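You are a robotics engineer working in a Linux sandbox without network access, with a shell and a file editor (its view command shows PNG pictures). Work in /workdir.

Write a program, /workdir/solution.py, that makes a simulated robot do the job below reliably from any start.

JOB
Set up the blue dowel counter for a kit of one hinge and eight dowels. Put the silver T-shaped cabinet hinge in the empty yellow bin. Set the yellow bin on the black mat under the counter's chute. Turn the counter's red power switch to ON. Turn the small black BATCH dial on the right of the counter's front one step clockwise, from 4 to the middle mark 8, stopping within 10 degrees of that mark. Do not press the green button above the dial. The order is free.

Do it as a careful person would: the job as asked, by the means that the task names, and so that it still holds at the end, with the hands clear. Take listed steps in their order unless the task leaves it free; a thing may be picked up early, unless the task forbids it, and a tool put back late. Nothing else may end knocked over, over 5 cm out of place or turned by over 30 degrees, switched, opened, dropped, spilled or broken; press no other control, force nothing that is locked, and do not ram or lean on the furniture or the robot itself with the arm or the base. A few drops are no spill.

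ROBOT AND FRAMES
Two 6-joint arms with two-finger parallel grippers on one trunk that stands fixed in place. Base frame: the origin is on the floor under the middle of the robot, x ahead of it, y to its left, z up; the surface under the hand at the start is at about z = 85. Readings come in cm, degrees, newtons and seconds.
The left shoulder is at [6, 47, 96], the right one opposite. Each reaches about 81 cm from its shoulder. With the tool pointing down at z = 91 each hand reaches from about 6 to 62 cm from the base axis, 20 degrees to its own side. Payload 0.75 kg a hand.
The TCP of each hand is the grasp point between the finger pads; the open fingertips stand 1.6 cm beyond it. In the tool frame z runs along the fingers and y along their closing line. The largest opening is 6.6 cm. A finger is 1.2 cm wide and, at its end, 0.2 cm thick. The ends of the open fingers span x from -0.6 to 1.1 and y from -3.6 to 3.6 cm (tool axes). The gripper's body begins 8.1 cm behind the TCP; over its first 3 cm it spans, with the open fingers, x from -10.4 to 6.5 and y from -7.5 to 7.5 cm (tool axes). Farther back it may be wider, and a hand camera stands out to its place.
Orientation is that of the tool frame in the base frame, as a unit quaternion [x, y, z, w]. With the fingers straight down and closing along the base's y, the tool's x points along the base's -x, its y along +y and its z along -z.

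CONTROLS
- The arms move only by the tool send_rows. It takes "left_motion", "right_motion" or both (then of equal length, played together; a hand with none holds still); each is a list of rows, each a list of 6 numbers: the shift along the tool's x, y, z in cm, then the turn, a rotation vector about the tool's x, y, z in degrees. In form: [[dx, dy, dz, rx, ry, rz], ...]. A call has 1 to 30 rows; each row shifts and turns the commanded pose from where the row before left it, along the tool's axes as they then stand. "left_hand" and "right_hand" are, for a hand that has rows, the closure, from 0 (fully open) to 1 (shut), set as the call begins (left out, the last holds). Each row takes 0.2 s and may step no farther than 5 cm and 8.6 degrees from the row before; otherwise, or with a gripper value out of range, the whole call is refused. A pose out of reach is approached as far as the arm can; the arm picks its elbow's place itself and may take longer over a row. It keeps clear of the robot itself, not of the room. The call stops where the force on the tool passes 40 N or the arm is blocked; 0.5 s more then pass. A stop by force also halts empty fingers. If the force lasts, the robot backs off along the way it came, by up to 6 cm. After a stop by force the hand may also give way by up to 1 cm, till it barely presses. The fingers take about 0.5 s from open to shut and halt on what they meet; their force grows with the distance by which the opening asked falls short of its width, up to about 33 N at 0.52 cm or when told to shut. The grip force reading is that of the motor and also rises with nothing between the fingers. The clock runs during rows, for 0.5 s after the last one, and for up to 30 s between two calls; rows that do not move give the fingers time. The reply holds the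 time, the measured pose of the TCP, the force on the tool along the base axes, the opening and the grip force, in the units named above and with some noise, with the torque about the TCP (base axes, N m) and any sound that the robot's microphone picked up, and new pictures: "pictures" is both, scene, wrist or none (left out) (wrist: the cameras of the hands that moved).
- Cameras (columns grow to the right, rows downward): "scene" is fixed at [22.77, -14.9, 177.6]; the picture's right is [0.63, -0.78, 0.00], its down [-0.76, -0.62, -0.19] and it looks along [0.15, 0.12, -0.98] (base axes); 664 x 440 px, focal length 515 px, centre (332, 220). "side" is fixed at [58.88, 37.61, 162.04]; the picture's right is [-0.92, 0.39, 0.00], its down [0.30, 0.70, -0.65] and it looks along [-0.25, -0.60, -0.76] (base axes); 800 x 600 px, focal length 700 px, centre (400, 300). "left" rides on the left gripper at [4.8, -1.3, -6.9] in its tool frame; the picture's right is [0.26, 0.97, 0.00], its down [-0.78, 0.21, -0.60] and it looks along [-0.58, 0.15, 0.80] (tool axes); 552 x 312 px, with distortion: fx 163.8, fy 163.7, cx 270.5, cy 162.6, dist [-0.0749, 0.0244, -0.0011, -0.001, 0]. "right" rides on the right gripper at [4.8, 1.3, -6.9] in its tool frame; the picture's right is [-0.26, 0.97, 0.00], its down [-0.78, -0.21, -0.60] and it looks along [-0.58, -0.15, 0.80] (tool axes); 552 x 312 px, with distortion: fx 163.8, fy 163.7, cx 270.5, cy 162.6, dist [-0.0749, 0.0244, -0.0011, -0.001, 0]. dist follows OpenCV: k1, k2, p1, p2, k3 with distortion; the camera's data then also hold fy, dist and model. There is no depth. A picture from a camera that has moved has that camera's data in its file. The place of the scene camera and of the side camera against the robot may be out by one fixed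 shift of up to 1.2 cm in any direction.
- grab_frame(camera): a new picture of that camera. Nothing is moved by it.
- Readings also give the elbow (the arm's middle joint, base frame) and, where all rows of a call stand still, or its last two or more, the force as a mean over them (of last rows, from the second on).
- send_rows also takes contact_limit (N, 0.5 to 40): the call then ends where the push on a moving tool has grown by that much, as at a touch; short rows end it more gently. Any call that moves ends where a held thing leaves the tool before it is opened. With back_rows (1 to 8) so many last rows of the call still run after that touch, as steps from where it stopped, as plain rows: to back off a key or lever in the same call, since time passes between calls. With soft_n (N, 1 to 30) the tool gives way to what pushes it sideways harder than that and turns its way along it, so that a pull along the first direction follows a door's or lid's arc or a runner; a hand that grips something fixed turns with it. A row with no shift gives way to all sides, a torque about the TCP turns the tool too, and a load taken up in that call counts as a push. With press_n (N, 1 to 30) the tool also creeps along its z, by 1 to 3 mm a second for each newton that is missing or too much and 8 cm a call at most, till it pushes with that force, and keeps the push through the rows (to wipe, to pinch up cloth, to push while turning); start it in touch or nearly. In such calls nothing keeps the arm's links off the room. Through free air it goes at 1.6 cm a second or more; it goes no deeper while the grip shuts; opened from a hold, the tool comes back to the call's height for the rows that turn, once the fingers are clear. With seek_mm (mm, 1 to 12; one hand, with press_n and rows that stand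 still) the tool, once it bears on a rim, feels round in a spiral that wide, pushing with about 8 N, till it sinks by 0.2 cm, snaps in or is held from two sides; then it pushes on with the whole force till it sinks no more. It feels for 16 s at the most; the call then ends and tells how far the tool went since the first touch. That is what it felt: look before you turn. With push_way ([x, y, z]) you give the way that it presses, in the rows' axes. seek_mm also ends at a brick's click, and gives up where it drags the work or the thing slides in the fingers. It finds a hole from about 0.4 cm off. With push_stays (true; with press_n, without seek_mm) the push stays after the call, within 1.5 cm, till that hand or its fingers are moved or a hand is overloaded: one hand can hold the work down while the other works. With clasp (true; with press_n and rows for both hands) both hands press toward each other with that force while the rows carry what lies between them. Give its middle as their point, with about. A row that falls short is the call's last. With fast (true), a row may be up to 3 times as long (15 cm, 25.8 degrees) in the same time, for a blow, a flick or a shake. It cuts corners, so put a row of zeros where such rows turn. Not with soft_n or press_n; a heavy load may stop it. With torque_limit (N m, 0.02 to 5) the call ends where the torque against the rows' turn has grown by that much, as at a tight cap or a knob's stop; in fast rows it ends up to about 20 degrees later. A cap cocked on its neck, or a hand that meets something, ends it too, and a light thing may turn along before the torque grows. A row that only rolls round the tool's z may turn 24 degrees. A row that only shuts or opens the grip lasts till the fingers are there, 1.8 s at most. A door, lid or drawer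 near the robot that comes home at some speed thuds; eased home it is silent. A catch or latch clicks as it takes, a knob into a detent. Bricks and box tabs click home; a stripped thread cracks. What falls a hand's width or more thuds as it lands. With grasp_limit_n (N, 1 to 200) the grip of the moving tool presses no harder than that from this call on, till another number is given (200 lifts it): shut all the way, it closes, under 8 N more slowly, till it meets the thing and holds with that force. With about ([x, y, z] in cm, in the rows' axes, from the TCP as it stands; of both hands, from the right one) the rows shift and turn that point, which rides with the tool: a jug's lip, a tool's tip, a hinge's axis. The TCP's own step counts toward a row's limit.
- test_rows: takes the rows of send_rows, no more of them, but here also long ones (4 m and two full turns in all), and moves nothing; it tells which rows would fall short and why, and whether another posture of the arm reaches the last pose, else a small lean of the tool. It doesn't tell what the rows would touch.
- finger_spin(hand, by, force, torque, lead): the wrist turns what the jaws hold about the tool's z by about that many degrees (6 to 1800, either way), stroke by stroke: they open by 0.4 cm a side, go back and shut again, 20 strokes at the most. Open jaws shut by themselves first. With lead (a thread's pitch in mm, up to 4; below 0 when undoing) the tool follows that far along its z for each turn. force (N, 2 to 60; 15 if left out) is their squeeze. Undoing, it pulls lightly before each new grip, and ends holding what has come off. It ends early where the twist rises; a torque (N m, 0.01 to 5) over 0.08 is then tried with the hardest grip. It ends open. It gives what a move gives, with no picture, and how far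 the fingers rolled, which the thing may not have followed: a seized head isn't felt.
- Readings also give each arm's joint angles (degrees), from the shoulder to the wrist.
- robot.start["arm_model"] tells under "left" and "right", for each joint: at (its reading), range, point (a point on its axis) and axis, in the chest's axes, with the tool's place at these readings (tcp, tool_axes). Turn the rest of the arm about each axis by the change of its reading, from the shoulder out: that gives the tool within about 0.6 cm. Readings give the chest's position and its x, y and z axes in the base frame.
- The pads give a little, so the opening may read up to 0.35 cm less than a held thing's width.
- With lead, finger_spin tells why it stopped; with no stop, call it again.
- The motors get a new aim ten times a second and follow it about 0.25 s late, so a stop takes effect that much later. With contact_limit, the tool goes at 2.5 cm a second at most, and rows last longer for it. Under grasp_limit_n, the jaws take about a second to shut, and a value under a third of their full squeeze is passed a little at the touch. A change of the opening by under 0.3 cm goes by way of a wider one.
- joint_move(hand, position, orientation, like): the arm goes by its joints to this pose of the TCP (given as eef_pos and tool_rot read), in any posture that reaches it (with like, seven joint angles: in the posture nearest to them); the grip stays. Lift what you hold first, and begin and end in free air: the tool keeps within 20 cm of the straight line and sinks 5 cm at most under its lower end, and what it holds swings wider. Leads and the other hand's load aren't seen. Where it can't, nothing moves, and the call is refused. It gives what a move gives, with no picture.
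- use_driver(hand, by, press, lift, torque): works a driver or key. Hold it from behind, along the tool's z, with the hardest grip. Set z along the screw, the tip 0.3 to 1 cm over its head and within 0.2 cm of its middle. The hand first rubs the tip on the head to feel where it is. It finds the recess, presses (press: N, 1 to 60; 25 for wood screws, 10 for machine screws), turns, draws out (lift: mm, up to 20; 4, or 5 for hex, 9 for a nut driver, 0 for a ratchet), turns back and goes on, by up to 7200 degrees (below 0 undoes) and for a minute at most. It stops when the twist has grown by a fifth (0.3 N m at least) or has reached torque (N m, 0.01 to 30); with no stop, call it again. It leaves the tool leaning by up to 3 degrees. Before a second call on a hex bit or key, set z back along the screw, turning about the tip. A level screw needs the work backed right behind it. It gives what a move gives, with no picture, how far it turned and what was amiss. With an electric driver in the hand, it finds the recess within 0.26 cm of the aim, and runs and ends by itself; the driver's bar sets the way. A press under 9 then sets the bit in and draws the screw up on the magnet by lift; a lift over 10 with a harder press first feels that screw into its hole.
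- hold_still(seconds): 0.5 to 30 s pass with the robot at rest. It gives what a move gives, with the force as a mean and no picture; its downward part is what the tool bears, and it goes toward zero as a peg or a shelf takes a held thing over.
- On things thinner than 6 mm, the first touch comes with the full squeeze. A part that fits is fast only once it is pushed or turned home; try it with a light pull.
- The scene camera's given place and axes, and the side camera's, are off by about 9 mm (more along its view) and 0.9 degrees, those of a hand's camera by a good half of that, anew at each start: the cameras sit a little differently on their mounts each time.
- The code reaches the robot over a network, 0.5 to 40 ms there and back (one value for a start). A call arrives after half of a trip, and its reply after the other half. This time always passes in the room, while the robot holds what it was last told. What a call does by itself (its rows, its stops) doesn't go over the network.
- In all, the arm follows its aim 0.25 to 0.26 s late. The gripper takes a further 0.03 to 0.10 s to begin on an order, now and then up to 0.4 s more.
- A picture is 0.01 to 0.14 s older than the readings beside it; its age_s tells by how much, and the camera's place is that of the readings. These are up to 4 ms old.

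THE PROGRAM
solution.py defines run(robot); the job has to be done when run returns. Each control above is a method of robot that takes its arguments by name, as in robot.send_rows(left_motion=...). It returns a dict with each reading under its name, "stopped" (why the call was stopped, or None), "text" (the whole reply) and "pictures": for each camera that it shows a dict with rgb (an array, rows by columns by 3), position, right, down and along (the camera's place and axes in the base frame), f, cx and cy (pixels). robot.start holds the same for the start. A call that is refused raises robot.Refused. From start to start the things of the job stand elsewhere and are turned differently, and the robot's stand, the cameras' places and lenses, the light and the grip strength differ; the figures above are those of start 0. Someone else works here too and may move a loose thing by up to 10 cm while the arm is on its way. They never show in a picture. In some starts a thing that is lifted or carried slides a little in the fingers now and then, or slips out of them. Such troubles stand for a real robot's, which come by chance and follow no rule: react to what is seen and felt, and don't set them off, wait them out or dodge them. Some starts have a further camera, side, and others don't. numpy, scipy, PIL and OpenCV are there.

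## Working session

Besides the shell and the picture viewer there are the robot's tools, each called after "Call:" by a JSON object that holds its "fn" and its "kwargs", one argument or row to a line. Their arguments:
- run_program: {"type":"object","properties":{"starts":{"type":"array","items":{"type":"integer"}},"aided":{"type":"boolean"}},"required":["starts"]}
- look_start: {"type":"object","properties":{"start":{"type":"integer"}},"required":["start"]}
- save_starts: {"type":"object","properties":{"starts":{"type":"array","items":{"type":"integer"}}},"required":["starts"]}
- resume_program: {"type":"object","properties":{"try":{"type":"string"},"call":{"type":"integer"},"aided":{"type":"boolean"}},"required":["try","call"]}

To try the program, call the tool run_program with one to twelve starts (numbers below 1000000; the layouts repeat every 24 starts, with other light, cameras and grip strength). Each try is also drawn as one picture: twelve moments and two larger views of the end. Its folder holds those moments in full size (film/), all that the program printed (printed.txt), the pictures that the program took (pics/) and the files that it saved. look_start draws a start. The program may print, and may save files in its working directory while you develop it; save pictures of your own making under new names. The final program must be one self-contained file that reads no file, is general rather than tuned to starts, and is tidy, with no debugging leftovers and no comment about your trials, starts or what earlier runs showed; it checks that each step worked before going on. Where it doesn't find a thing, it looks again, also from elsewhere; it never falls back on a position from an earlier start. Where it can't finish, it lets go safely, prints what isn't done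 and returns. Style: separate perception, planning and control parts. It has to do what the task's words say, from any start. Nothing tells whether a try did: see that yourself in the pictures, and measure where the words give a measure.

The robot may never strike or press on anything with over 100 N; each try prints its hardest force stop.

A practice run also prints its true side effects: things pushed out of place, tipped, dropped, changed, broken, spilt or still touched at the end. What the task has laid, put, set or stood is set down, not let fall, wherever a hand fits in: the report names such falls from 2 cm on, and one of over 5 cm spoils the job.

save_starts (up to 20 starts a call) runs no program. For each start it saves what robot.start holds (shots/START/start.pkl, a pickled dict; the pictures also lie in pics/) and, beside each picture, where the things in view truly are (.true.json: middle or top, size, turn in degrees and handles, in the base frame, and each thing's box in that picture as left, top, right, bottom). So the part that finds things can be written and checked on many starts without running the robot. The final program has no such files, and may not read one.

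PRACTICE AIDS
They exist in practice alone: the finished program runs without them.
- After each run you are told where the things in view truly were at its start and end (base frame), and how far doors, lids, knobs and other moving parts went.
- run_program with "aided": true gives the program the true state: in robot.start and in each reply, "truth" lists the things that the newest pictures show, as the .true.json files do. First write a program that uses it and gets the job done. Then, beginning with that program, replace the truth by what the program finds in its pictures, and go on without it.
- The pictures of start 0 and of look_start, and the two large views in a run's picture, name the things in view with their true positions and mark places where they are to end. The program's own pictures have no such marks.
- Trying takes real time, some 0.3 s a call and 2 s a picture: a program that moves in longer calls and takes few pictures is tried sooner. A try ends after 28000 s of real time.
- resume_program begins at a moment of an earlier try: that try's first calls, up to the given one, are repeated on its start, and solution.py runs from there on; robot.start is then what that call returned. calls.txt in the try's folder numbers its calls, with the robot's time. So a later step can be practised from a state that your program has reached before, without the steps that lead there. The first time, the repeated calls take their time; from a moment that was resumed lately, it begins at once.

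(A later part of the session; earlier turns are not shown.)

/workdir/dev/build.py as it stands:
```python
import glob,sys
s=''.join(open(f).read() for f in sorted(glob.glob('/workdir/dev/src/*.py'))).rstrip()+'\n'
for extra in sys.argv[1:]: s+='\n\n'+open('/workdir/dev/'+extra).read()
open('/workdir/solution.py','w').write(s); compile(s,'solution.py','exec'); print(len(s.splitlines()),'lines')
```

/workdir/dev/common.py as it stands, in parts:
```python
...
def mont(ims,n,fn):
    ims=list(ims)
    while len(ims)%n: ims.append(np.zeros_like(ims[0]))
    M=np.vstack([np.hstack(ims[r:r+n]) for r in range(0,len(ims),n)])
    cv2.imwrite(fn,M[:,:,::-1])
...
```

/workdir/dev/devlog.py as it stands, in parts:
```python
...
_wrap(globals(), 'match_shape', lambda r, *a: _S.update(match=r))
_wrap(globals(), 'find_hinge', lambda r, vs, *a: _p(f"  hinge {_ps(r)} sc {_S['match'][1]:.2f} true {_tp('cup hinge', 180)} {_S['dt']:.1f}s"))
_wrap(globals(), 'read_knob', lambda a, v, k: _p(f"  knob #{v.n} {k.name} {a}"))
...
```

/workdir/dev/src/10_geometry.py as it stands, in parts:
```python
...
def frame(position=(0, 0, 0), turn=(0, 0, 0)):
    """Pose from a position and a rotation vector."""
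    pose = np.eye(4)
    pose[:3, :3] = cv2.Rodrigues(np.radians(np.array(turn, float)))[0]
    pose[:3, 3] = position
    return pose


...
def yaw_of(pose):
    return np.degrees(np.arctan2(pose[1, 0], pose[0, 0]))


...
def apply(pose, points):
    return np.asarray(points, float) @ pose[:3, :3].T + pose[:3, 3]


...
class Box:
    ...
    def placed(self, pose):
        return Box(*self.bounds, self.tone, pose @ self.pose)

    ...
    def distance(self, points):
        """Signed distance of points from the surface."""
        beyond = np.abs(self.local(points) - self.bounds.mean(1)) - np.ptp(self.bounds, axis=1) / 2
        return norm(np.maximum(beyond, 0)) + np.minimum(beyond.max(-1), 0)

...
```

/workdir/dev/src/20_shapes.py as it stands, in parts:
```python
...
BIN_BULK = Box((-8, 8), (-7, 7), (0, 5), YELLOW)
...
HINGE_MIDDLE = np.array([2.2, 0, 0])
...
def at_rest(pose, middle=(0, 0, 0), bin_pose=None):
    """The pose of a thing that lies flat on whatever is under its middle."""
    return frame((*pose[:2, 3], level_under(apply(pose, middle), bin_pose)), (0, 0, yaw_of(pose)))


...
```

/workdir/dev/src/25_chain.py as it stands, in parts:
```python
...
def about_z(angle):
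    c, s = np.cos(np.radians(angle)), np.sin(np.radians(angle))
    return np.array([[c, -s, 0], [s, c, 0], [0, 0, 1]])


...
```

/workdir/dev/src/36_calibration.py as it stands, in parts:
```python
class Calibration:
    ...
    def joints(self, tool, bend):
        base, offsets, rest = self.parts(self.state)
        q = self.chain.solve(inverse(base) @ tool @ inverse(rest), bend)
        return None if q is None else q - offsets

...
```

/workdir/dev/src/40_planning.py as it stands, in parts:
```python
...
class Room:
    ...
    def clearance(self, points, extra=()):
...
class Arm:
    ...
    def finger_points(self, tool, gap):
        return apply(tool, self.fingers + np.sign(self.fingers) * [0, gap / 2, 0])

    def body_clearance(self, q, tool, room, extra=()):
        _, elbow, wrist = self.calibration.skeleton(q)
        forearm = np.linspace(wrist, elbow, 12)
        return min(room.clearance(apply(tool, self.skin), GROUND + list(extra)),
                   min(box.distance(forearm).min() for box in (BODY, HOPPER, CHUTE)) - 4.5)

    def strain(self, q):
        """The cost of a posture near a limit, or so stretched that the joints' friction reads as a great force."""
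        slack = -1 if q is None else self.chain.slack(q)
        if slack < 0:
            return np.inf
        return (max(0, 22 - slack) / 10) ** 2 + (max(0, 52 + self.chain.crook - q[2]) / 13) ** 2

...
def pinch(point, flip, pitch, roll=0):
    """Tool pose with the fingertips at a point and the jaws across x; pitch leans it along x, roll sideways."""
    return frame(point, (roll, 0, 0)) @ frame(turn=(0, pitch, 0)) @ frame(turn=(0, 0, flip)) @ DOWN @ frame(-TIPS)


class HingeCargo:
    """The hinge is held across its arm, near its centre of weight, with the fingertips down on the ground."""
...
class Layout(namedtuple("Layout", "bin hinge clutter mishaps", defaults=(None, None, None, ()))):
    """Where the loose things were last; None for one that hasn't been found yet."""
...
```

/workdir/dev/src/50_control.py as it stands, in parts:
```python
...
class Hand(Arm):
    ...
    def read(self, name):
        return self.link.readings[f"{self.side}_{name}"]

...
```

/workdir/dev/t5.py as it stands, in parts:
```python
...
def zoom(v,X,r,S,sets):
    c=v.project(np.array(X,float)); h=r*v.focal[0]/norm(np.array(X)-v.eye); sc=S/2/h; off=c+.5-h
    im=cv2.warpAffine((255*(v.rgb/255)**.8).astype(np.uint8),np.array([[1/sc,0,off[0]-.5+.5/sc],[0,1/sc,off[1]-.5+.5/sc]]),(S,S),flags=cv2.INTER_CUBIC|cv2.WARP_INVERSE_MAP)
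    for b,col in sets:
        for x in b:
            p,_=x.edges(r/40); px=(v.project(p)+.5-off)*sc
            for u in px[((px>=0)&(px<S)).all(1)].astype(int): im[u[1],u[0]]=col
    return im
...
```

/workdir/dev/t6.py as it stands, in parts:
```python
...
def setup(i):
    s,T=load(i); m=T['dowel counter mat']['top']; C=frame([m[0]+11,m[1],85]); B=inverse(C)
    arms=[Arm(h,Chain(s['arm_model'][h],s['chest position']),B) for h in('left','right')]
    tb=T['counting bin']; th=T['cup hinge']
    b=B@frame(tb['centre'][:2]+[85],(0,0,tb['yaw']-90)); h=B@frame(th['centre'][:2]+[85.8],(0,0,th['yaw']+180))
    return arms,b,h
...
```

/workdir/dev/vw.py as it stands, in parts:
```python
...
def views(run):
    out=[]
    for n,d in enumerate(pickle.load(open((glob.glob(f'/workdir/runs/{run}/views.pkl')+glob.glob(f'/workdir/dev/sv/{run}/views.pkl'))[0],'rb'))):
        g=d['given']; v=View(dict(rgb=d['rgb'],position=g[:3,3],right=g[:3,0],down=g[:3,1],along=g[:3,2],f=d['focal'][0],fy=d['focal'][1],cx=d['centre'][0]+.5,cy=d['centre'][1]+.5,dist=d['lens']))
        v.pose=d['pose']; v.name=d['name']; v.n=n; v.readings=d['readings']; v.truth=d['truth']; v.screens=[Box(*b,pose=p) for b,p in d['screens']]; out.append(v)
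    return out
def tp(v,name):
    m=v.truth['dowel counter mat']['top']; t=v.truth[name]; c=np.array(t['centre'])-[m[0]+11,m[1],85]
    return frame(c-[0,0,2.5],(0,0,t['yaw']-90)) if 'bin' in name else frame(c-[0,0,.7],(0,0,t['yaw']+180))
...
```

View /workdir/runs/011_start93/film.png

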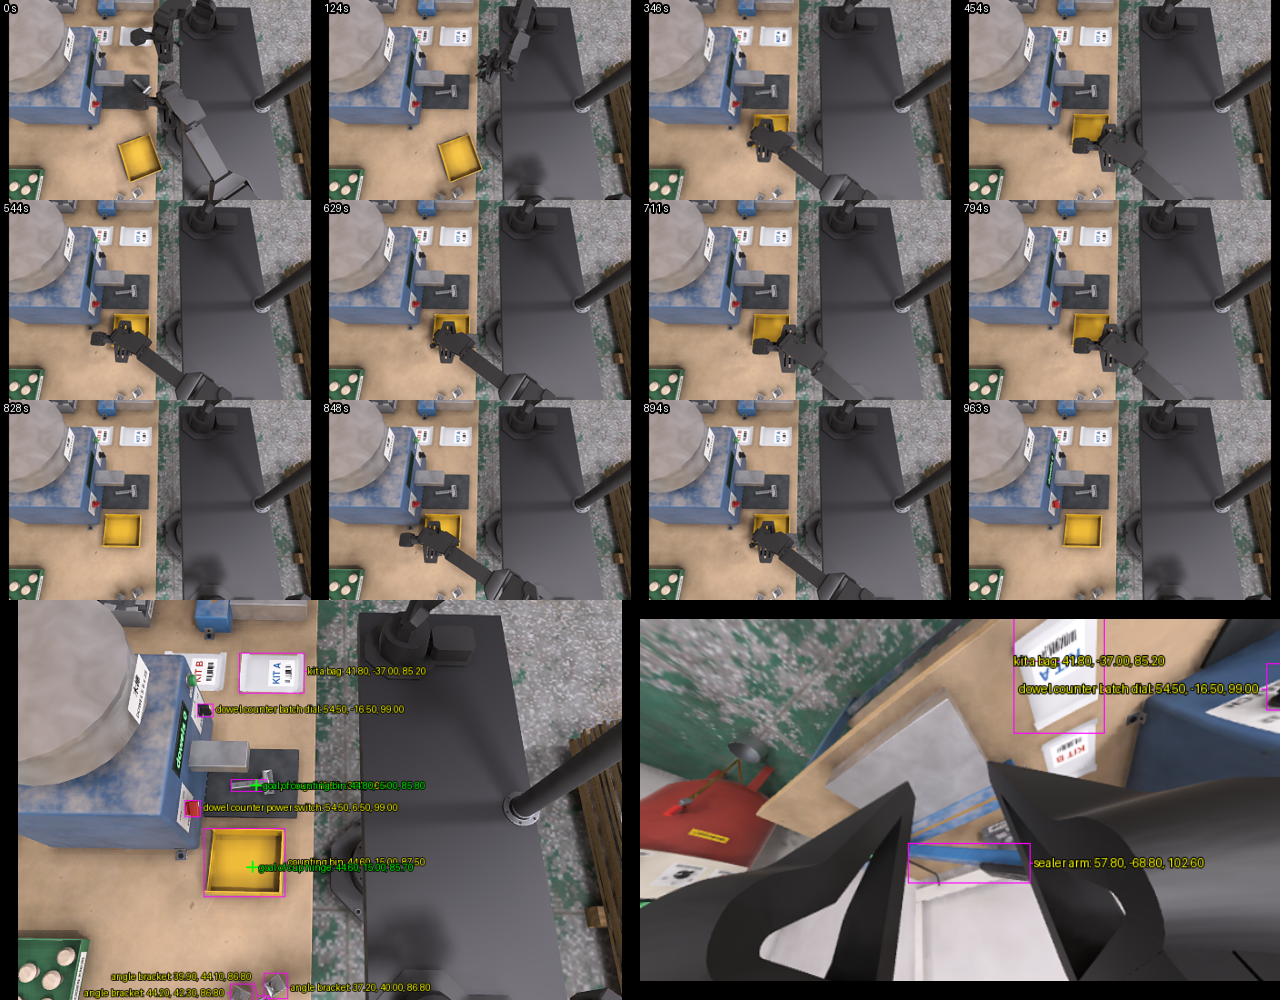

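```bash
cd /workdir/dev; export OMP_NUM_THREADS=1 OPENBLAS_NUM_THREADS=1; python build.py; cat > /tmp/a.py <<'E'
import sys; sys.path.insert(0,'/workdir/dev')
from vw import *
import re
ims=[]
for r in (58,66,76,79,81,83,84,85,87,88,89):
    L=open(f'/workdir/runs/011_start{r}/dev.txt').read().splitlines()
    k=L.index('  hover'); n=int(re.match(r'  look #(\d+)',L[k+1])[1])
    V=views(f'011_start{r}'); v=V[n]; h=tp(v,'cup hinge')
    ims.append(zoom(v,apply(h,(3.5,0,.7)),6,300,[]))
    if r==58: print(v.truth['cup hinge cup'])
    if r==89:
        v=[x for x in V if x.name=='side'][1]; h=tp(v,'cup hinge'); ims.append(zoom(v,apply(h,(3.5,0,.7)),6,300,[]))
mont(ims,4,'m0.jpg')
E
python /tmp/a.py
```

```text
1671 lines
{'name': 'cup hinge cup', 'centre': [44.4, 1.8, 86.5], 'moves': 'turns', 'axis': [1.0, 0.05, 0.0], 'pivot': [44.5, 0.9, 87.2], 'now': 0.0, 'shut_open': [0.0, 100.0]}
```

View /workdir/dev/m0.jpg

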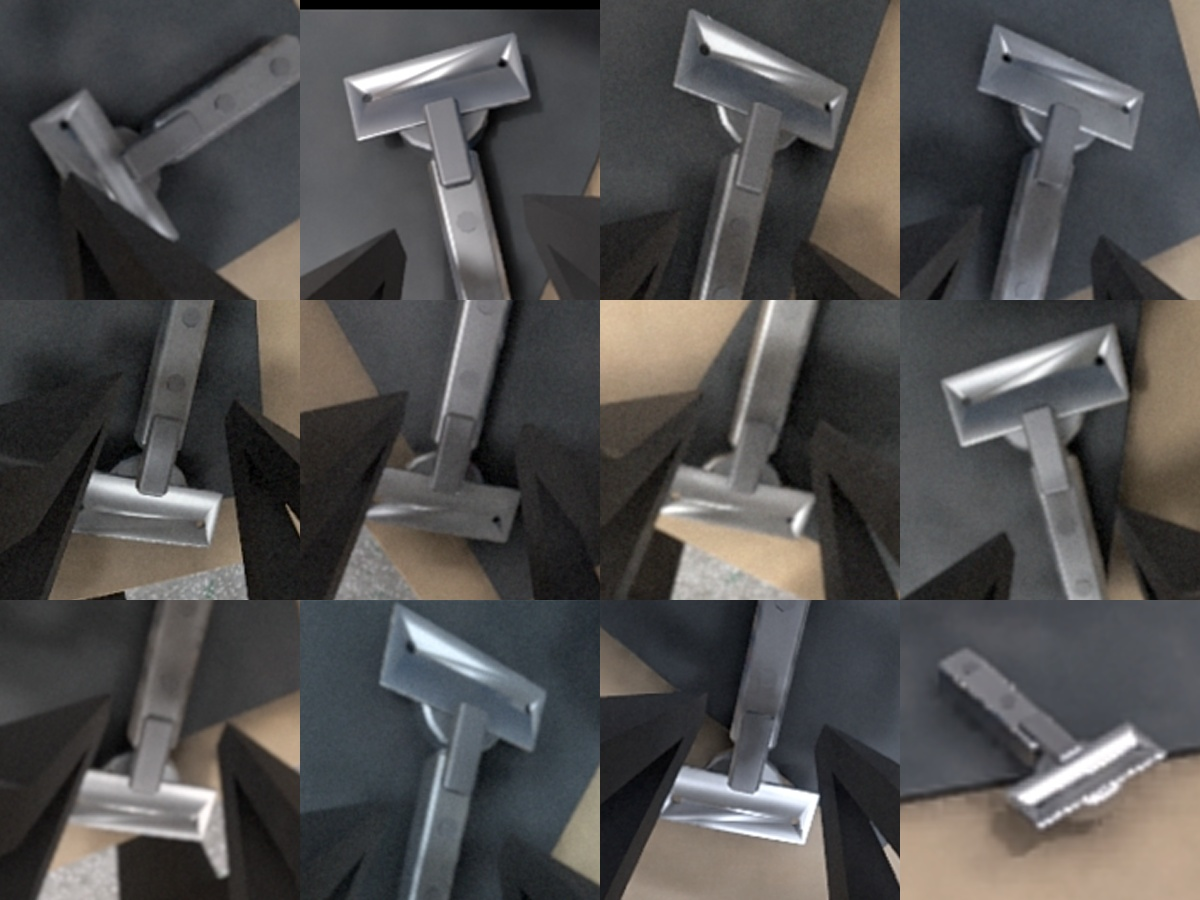

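```bash
cd /workdir/dev; export OMP_NUM_THREADS=1 OPENBLAS_NUM_THREADS=1; cat > g1.py <<'E'
from t6 import *
np.set_printoptions(suppress=True,linewidth=200)
def cases(n,seed=0,wide=False):
    rng=np.random.default_rng(seed); out=[]
    S=[setup(i) for i in range(24)]
    while len(out)<n:
        i=len(out)%24; arms,b,h=S[i]
        a=rng.uniform(0,360); d=rng.uniform(6,10)
        p=frame(h[:3,3]+about_z(a)@[d,0,0],(0,0,rng.uniform(0,360)))
        sk=apply(p,HingeCargo.skin)
        if sk[:,0].max()>-0.5 or p[0,3]<-20 or (abs(p[1,3])>8 and not wide) or BIN_BULK.placed(b).distance(sk).min()<1: continue
        out.append((i,arms,b,at_rest(p,HINGE_MIDDLE)))
    return out
def fam(kind):
    P=(-49,-45,-40,-33,-25,25,33,40,45,49)
    if kind=='arm': spots=[(frame((a,0,0)),0) for a in (1.6,0.2,-1.2)]
    if kind=='end': spots=[(frame((a,0,0)),0) for a in (2.7,-2.5)]
    if kind=='skew': spots=[(frame((a,0,0)),s) for a in (1.6,-.4,-2.2) for s in (-35,-18,18,35)]
    if kind=='wing': spots=[(frame((5.95,y,0),(0,0,90)),0) for y in (-2.4,2.4)]
    if kind=='wskew': spots=[(frame((5.95,y,0),(0,0,90)),s) for y in (-2.4,2.4) for s in (-20,20)]
    for (f,s),flip,p,r in itertools.product(spots,(0,180),P,(-24,-12,0,12,24)):
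        hh=0.35+0.4*abs(np.sin(np.radians(p)))+1.2*abs(np.sin(np.radians(r)))
        yield f@frame(turn=(0,0,s))@pinch((0,0,hh),flip,p,r)
if __name__=='__main__':
    print(Counter(tuple((-setup(i)[0][0].calibration.base[:2,3]).round()) for i in range(24)))
    F={k:list(fam(k)) for k in ('arm','end','skew','wing','wskew')}
    C=cases(120); tot=Counter()
    for i,arms,b,h in C[int(sys.argv[1])::2]:
        room=Layout(None,h).room(HingeCargo); res={}
        for k,G in F.items():
            best=0
            for arm in arms:
                for g in G:
                    t=h@g; q=arm.calibration.joints(t,1)
                    if arm.strain(q)<8: best=max(best,min(arm.body_clearance(q,t,room),3*room.clearance(arm.finger_points(t,3.8))))
                    if best>2: break
            res[k]=round(float(best),1)
            if k=='arm' and best>1.5: break
        if len(res)>1: print(i,h[:2,3].round(1),round(yaw_of(h)),res,flush=True)
E
(python g1.py 0 > o0.txt & python g1.py 1 > o1.txt; wait); sort -n o0.txt o1.txt | uniq | sed 's/np.float64//g'
```

```text
Counter({((56.0), (-5.0)): 9, ((61.0), (-0.0)): 5, ((56.0), (-15.0)): 3, ((56.0), (5.0)): 2, ((56.0), (-20.0)): 1, ((66.0), (-15.0)): 1, ((66.0), (-5.0)): 1, ((56.0), (-25.0)): 1, ((61.0), (-10.0)): 1})
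1 [-7.2  3.4] -165 {'arm': 1.0, 'end': 1.6, 'skew': 1.9, 'wing': 2.4, 'wskew': 2.0}
3 [-4.8 -0.7] -126 {'arm': 1.0, 'end': 1.1, 'skew': 0.6, 'wing': 0.6, 'wskew': 1.9}
8 [-7.9  3.7] -89 {'arm': 1.4, 'end': 1.4, 'skew': 2.0, 'wing': 2.3, 'wskew': 2.3}
8 [-8.9 -1.9] 94 {'arm': 1.4, 'end': 1.5, 'skew': 2.1, 'wing': 2.1, 'wskew': 3.0}
10 [-8.  -2.2] 99 {'arm': 0.4, 'end': 0.4, 'skew': 1.6, 'wing': 2.6, 'wskew': 2.5}
13 [-6.  -7.3] 108 {'arm': 0.0, 'end': 0.0, 'skew': 1.7, 'wing': 2.0, 'wskew': 2.3}
13 [-7.9 -6.3] -42 {'arm': 0.1, 'end': 0.4, 'skew': 1.8, 'wing': 2.0, 'wskew': 2.0}
14 [-8.5 -0.3] -32 {'arm': 1.4, 'end': 1.6, 'skew': 2.0, 'wing': 1.0, 'wskew': 1.5}
17 [-6.   1.5] 86 {'arm': 0.0, 'end': 0.1, 'skew': 0.6, 'wing': 2.0, 'wskew': 2.4}
17 [-8.   0.6] -174 {'arm': 1.5, 'end': 1.6, 'skew': 1.6, 'wing': 2.4, 'wskew': 2.4}
18 [-8.  -3.1] 155 {'arm': 0.8, 'end': 1.6, 'skew': 2.3, 'wing': 2.2, 'wskew': 2.0}
18 [-8.3  0.8] 93 {'arm': 1.2, 'end': 1.4, 'skew': 1.5, 'wing': 2.3, 'wskew': 2.3}
19 [-5.3 -1.1] 142 {'arm': 0.6, 'end': 0.6, 'skew': 0.5, 'wing': 0.9, 'wskew': 1.4}
20 [-4.2 -6.4] 104 {'arm': 0.0, 'end': 0.0, 'skew': 1.2, 'wing': 0.8, 'wskew': 0.9}
21 [-7.3 -5.7] -91 {'arm': 0.9, 'end': 1.2, 'skew': 2.3, 'wing': 2.4, 'wskew': 2.1}
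21 [-9.8 -6.6] 139 {'arm': 1.2, 'end': 1.6, 'skew': 2.0, 'wing': 2.0, 'wskew': 2.5}
22 [-10.5  -2.8] 116 {'arm': 1.5, 'end': 1.7, 'skew': 2.0, 'wing': 2.4, 'wskew': 2.5}
22 [-7.2 -7.3] 115 {'arm': 0.0, 'end': 0.0, 'skew': 2.0, 'wing': 3.1, 'wskew': 2.8}
22 [-8.3 -2. ] -95 {'arm': 1.4, 'end': 2.0, 'skew': 2.2, 'wing': 2.1, 'wskew': 2.1}
23 [-4.  -4.3] -116 {'arm': 0.7, 'end': 1.2, 'skew': 1.5, 'wing': 1.4, 'wskew': 2.1}
23 [-9.6  3.4] 70 {'arm': 0.8, 'end': 1.1, 'skew': 2.0, 'wing': 2.7, 'wskew': 2.1}
```

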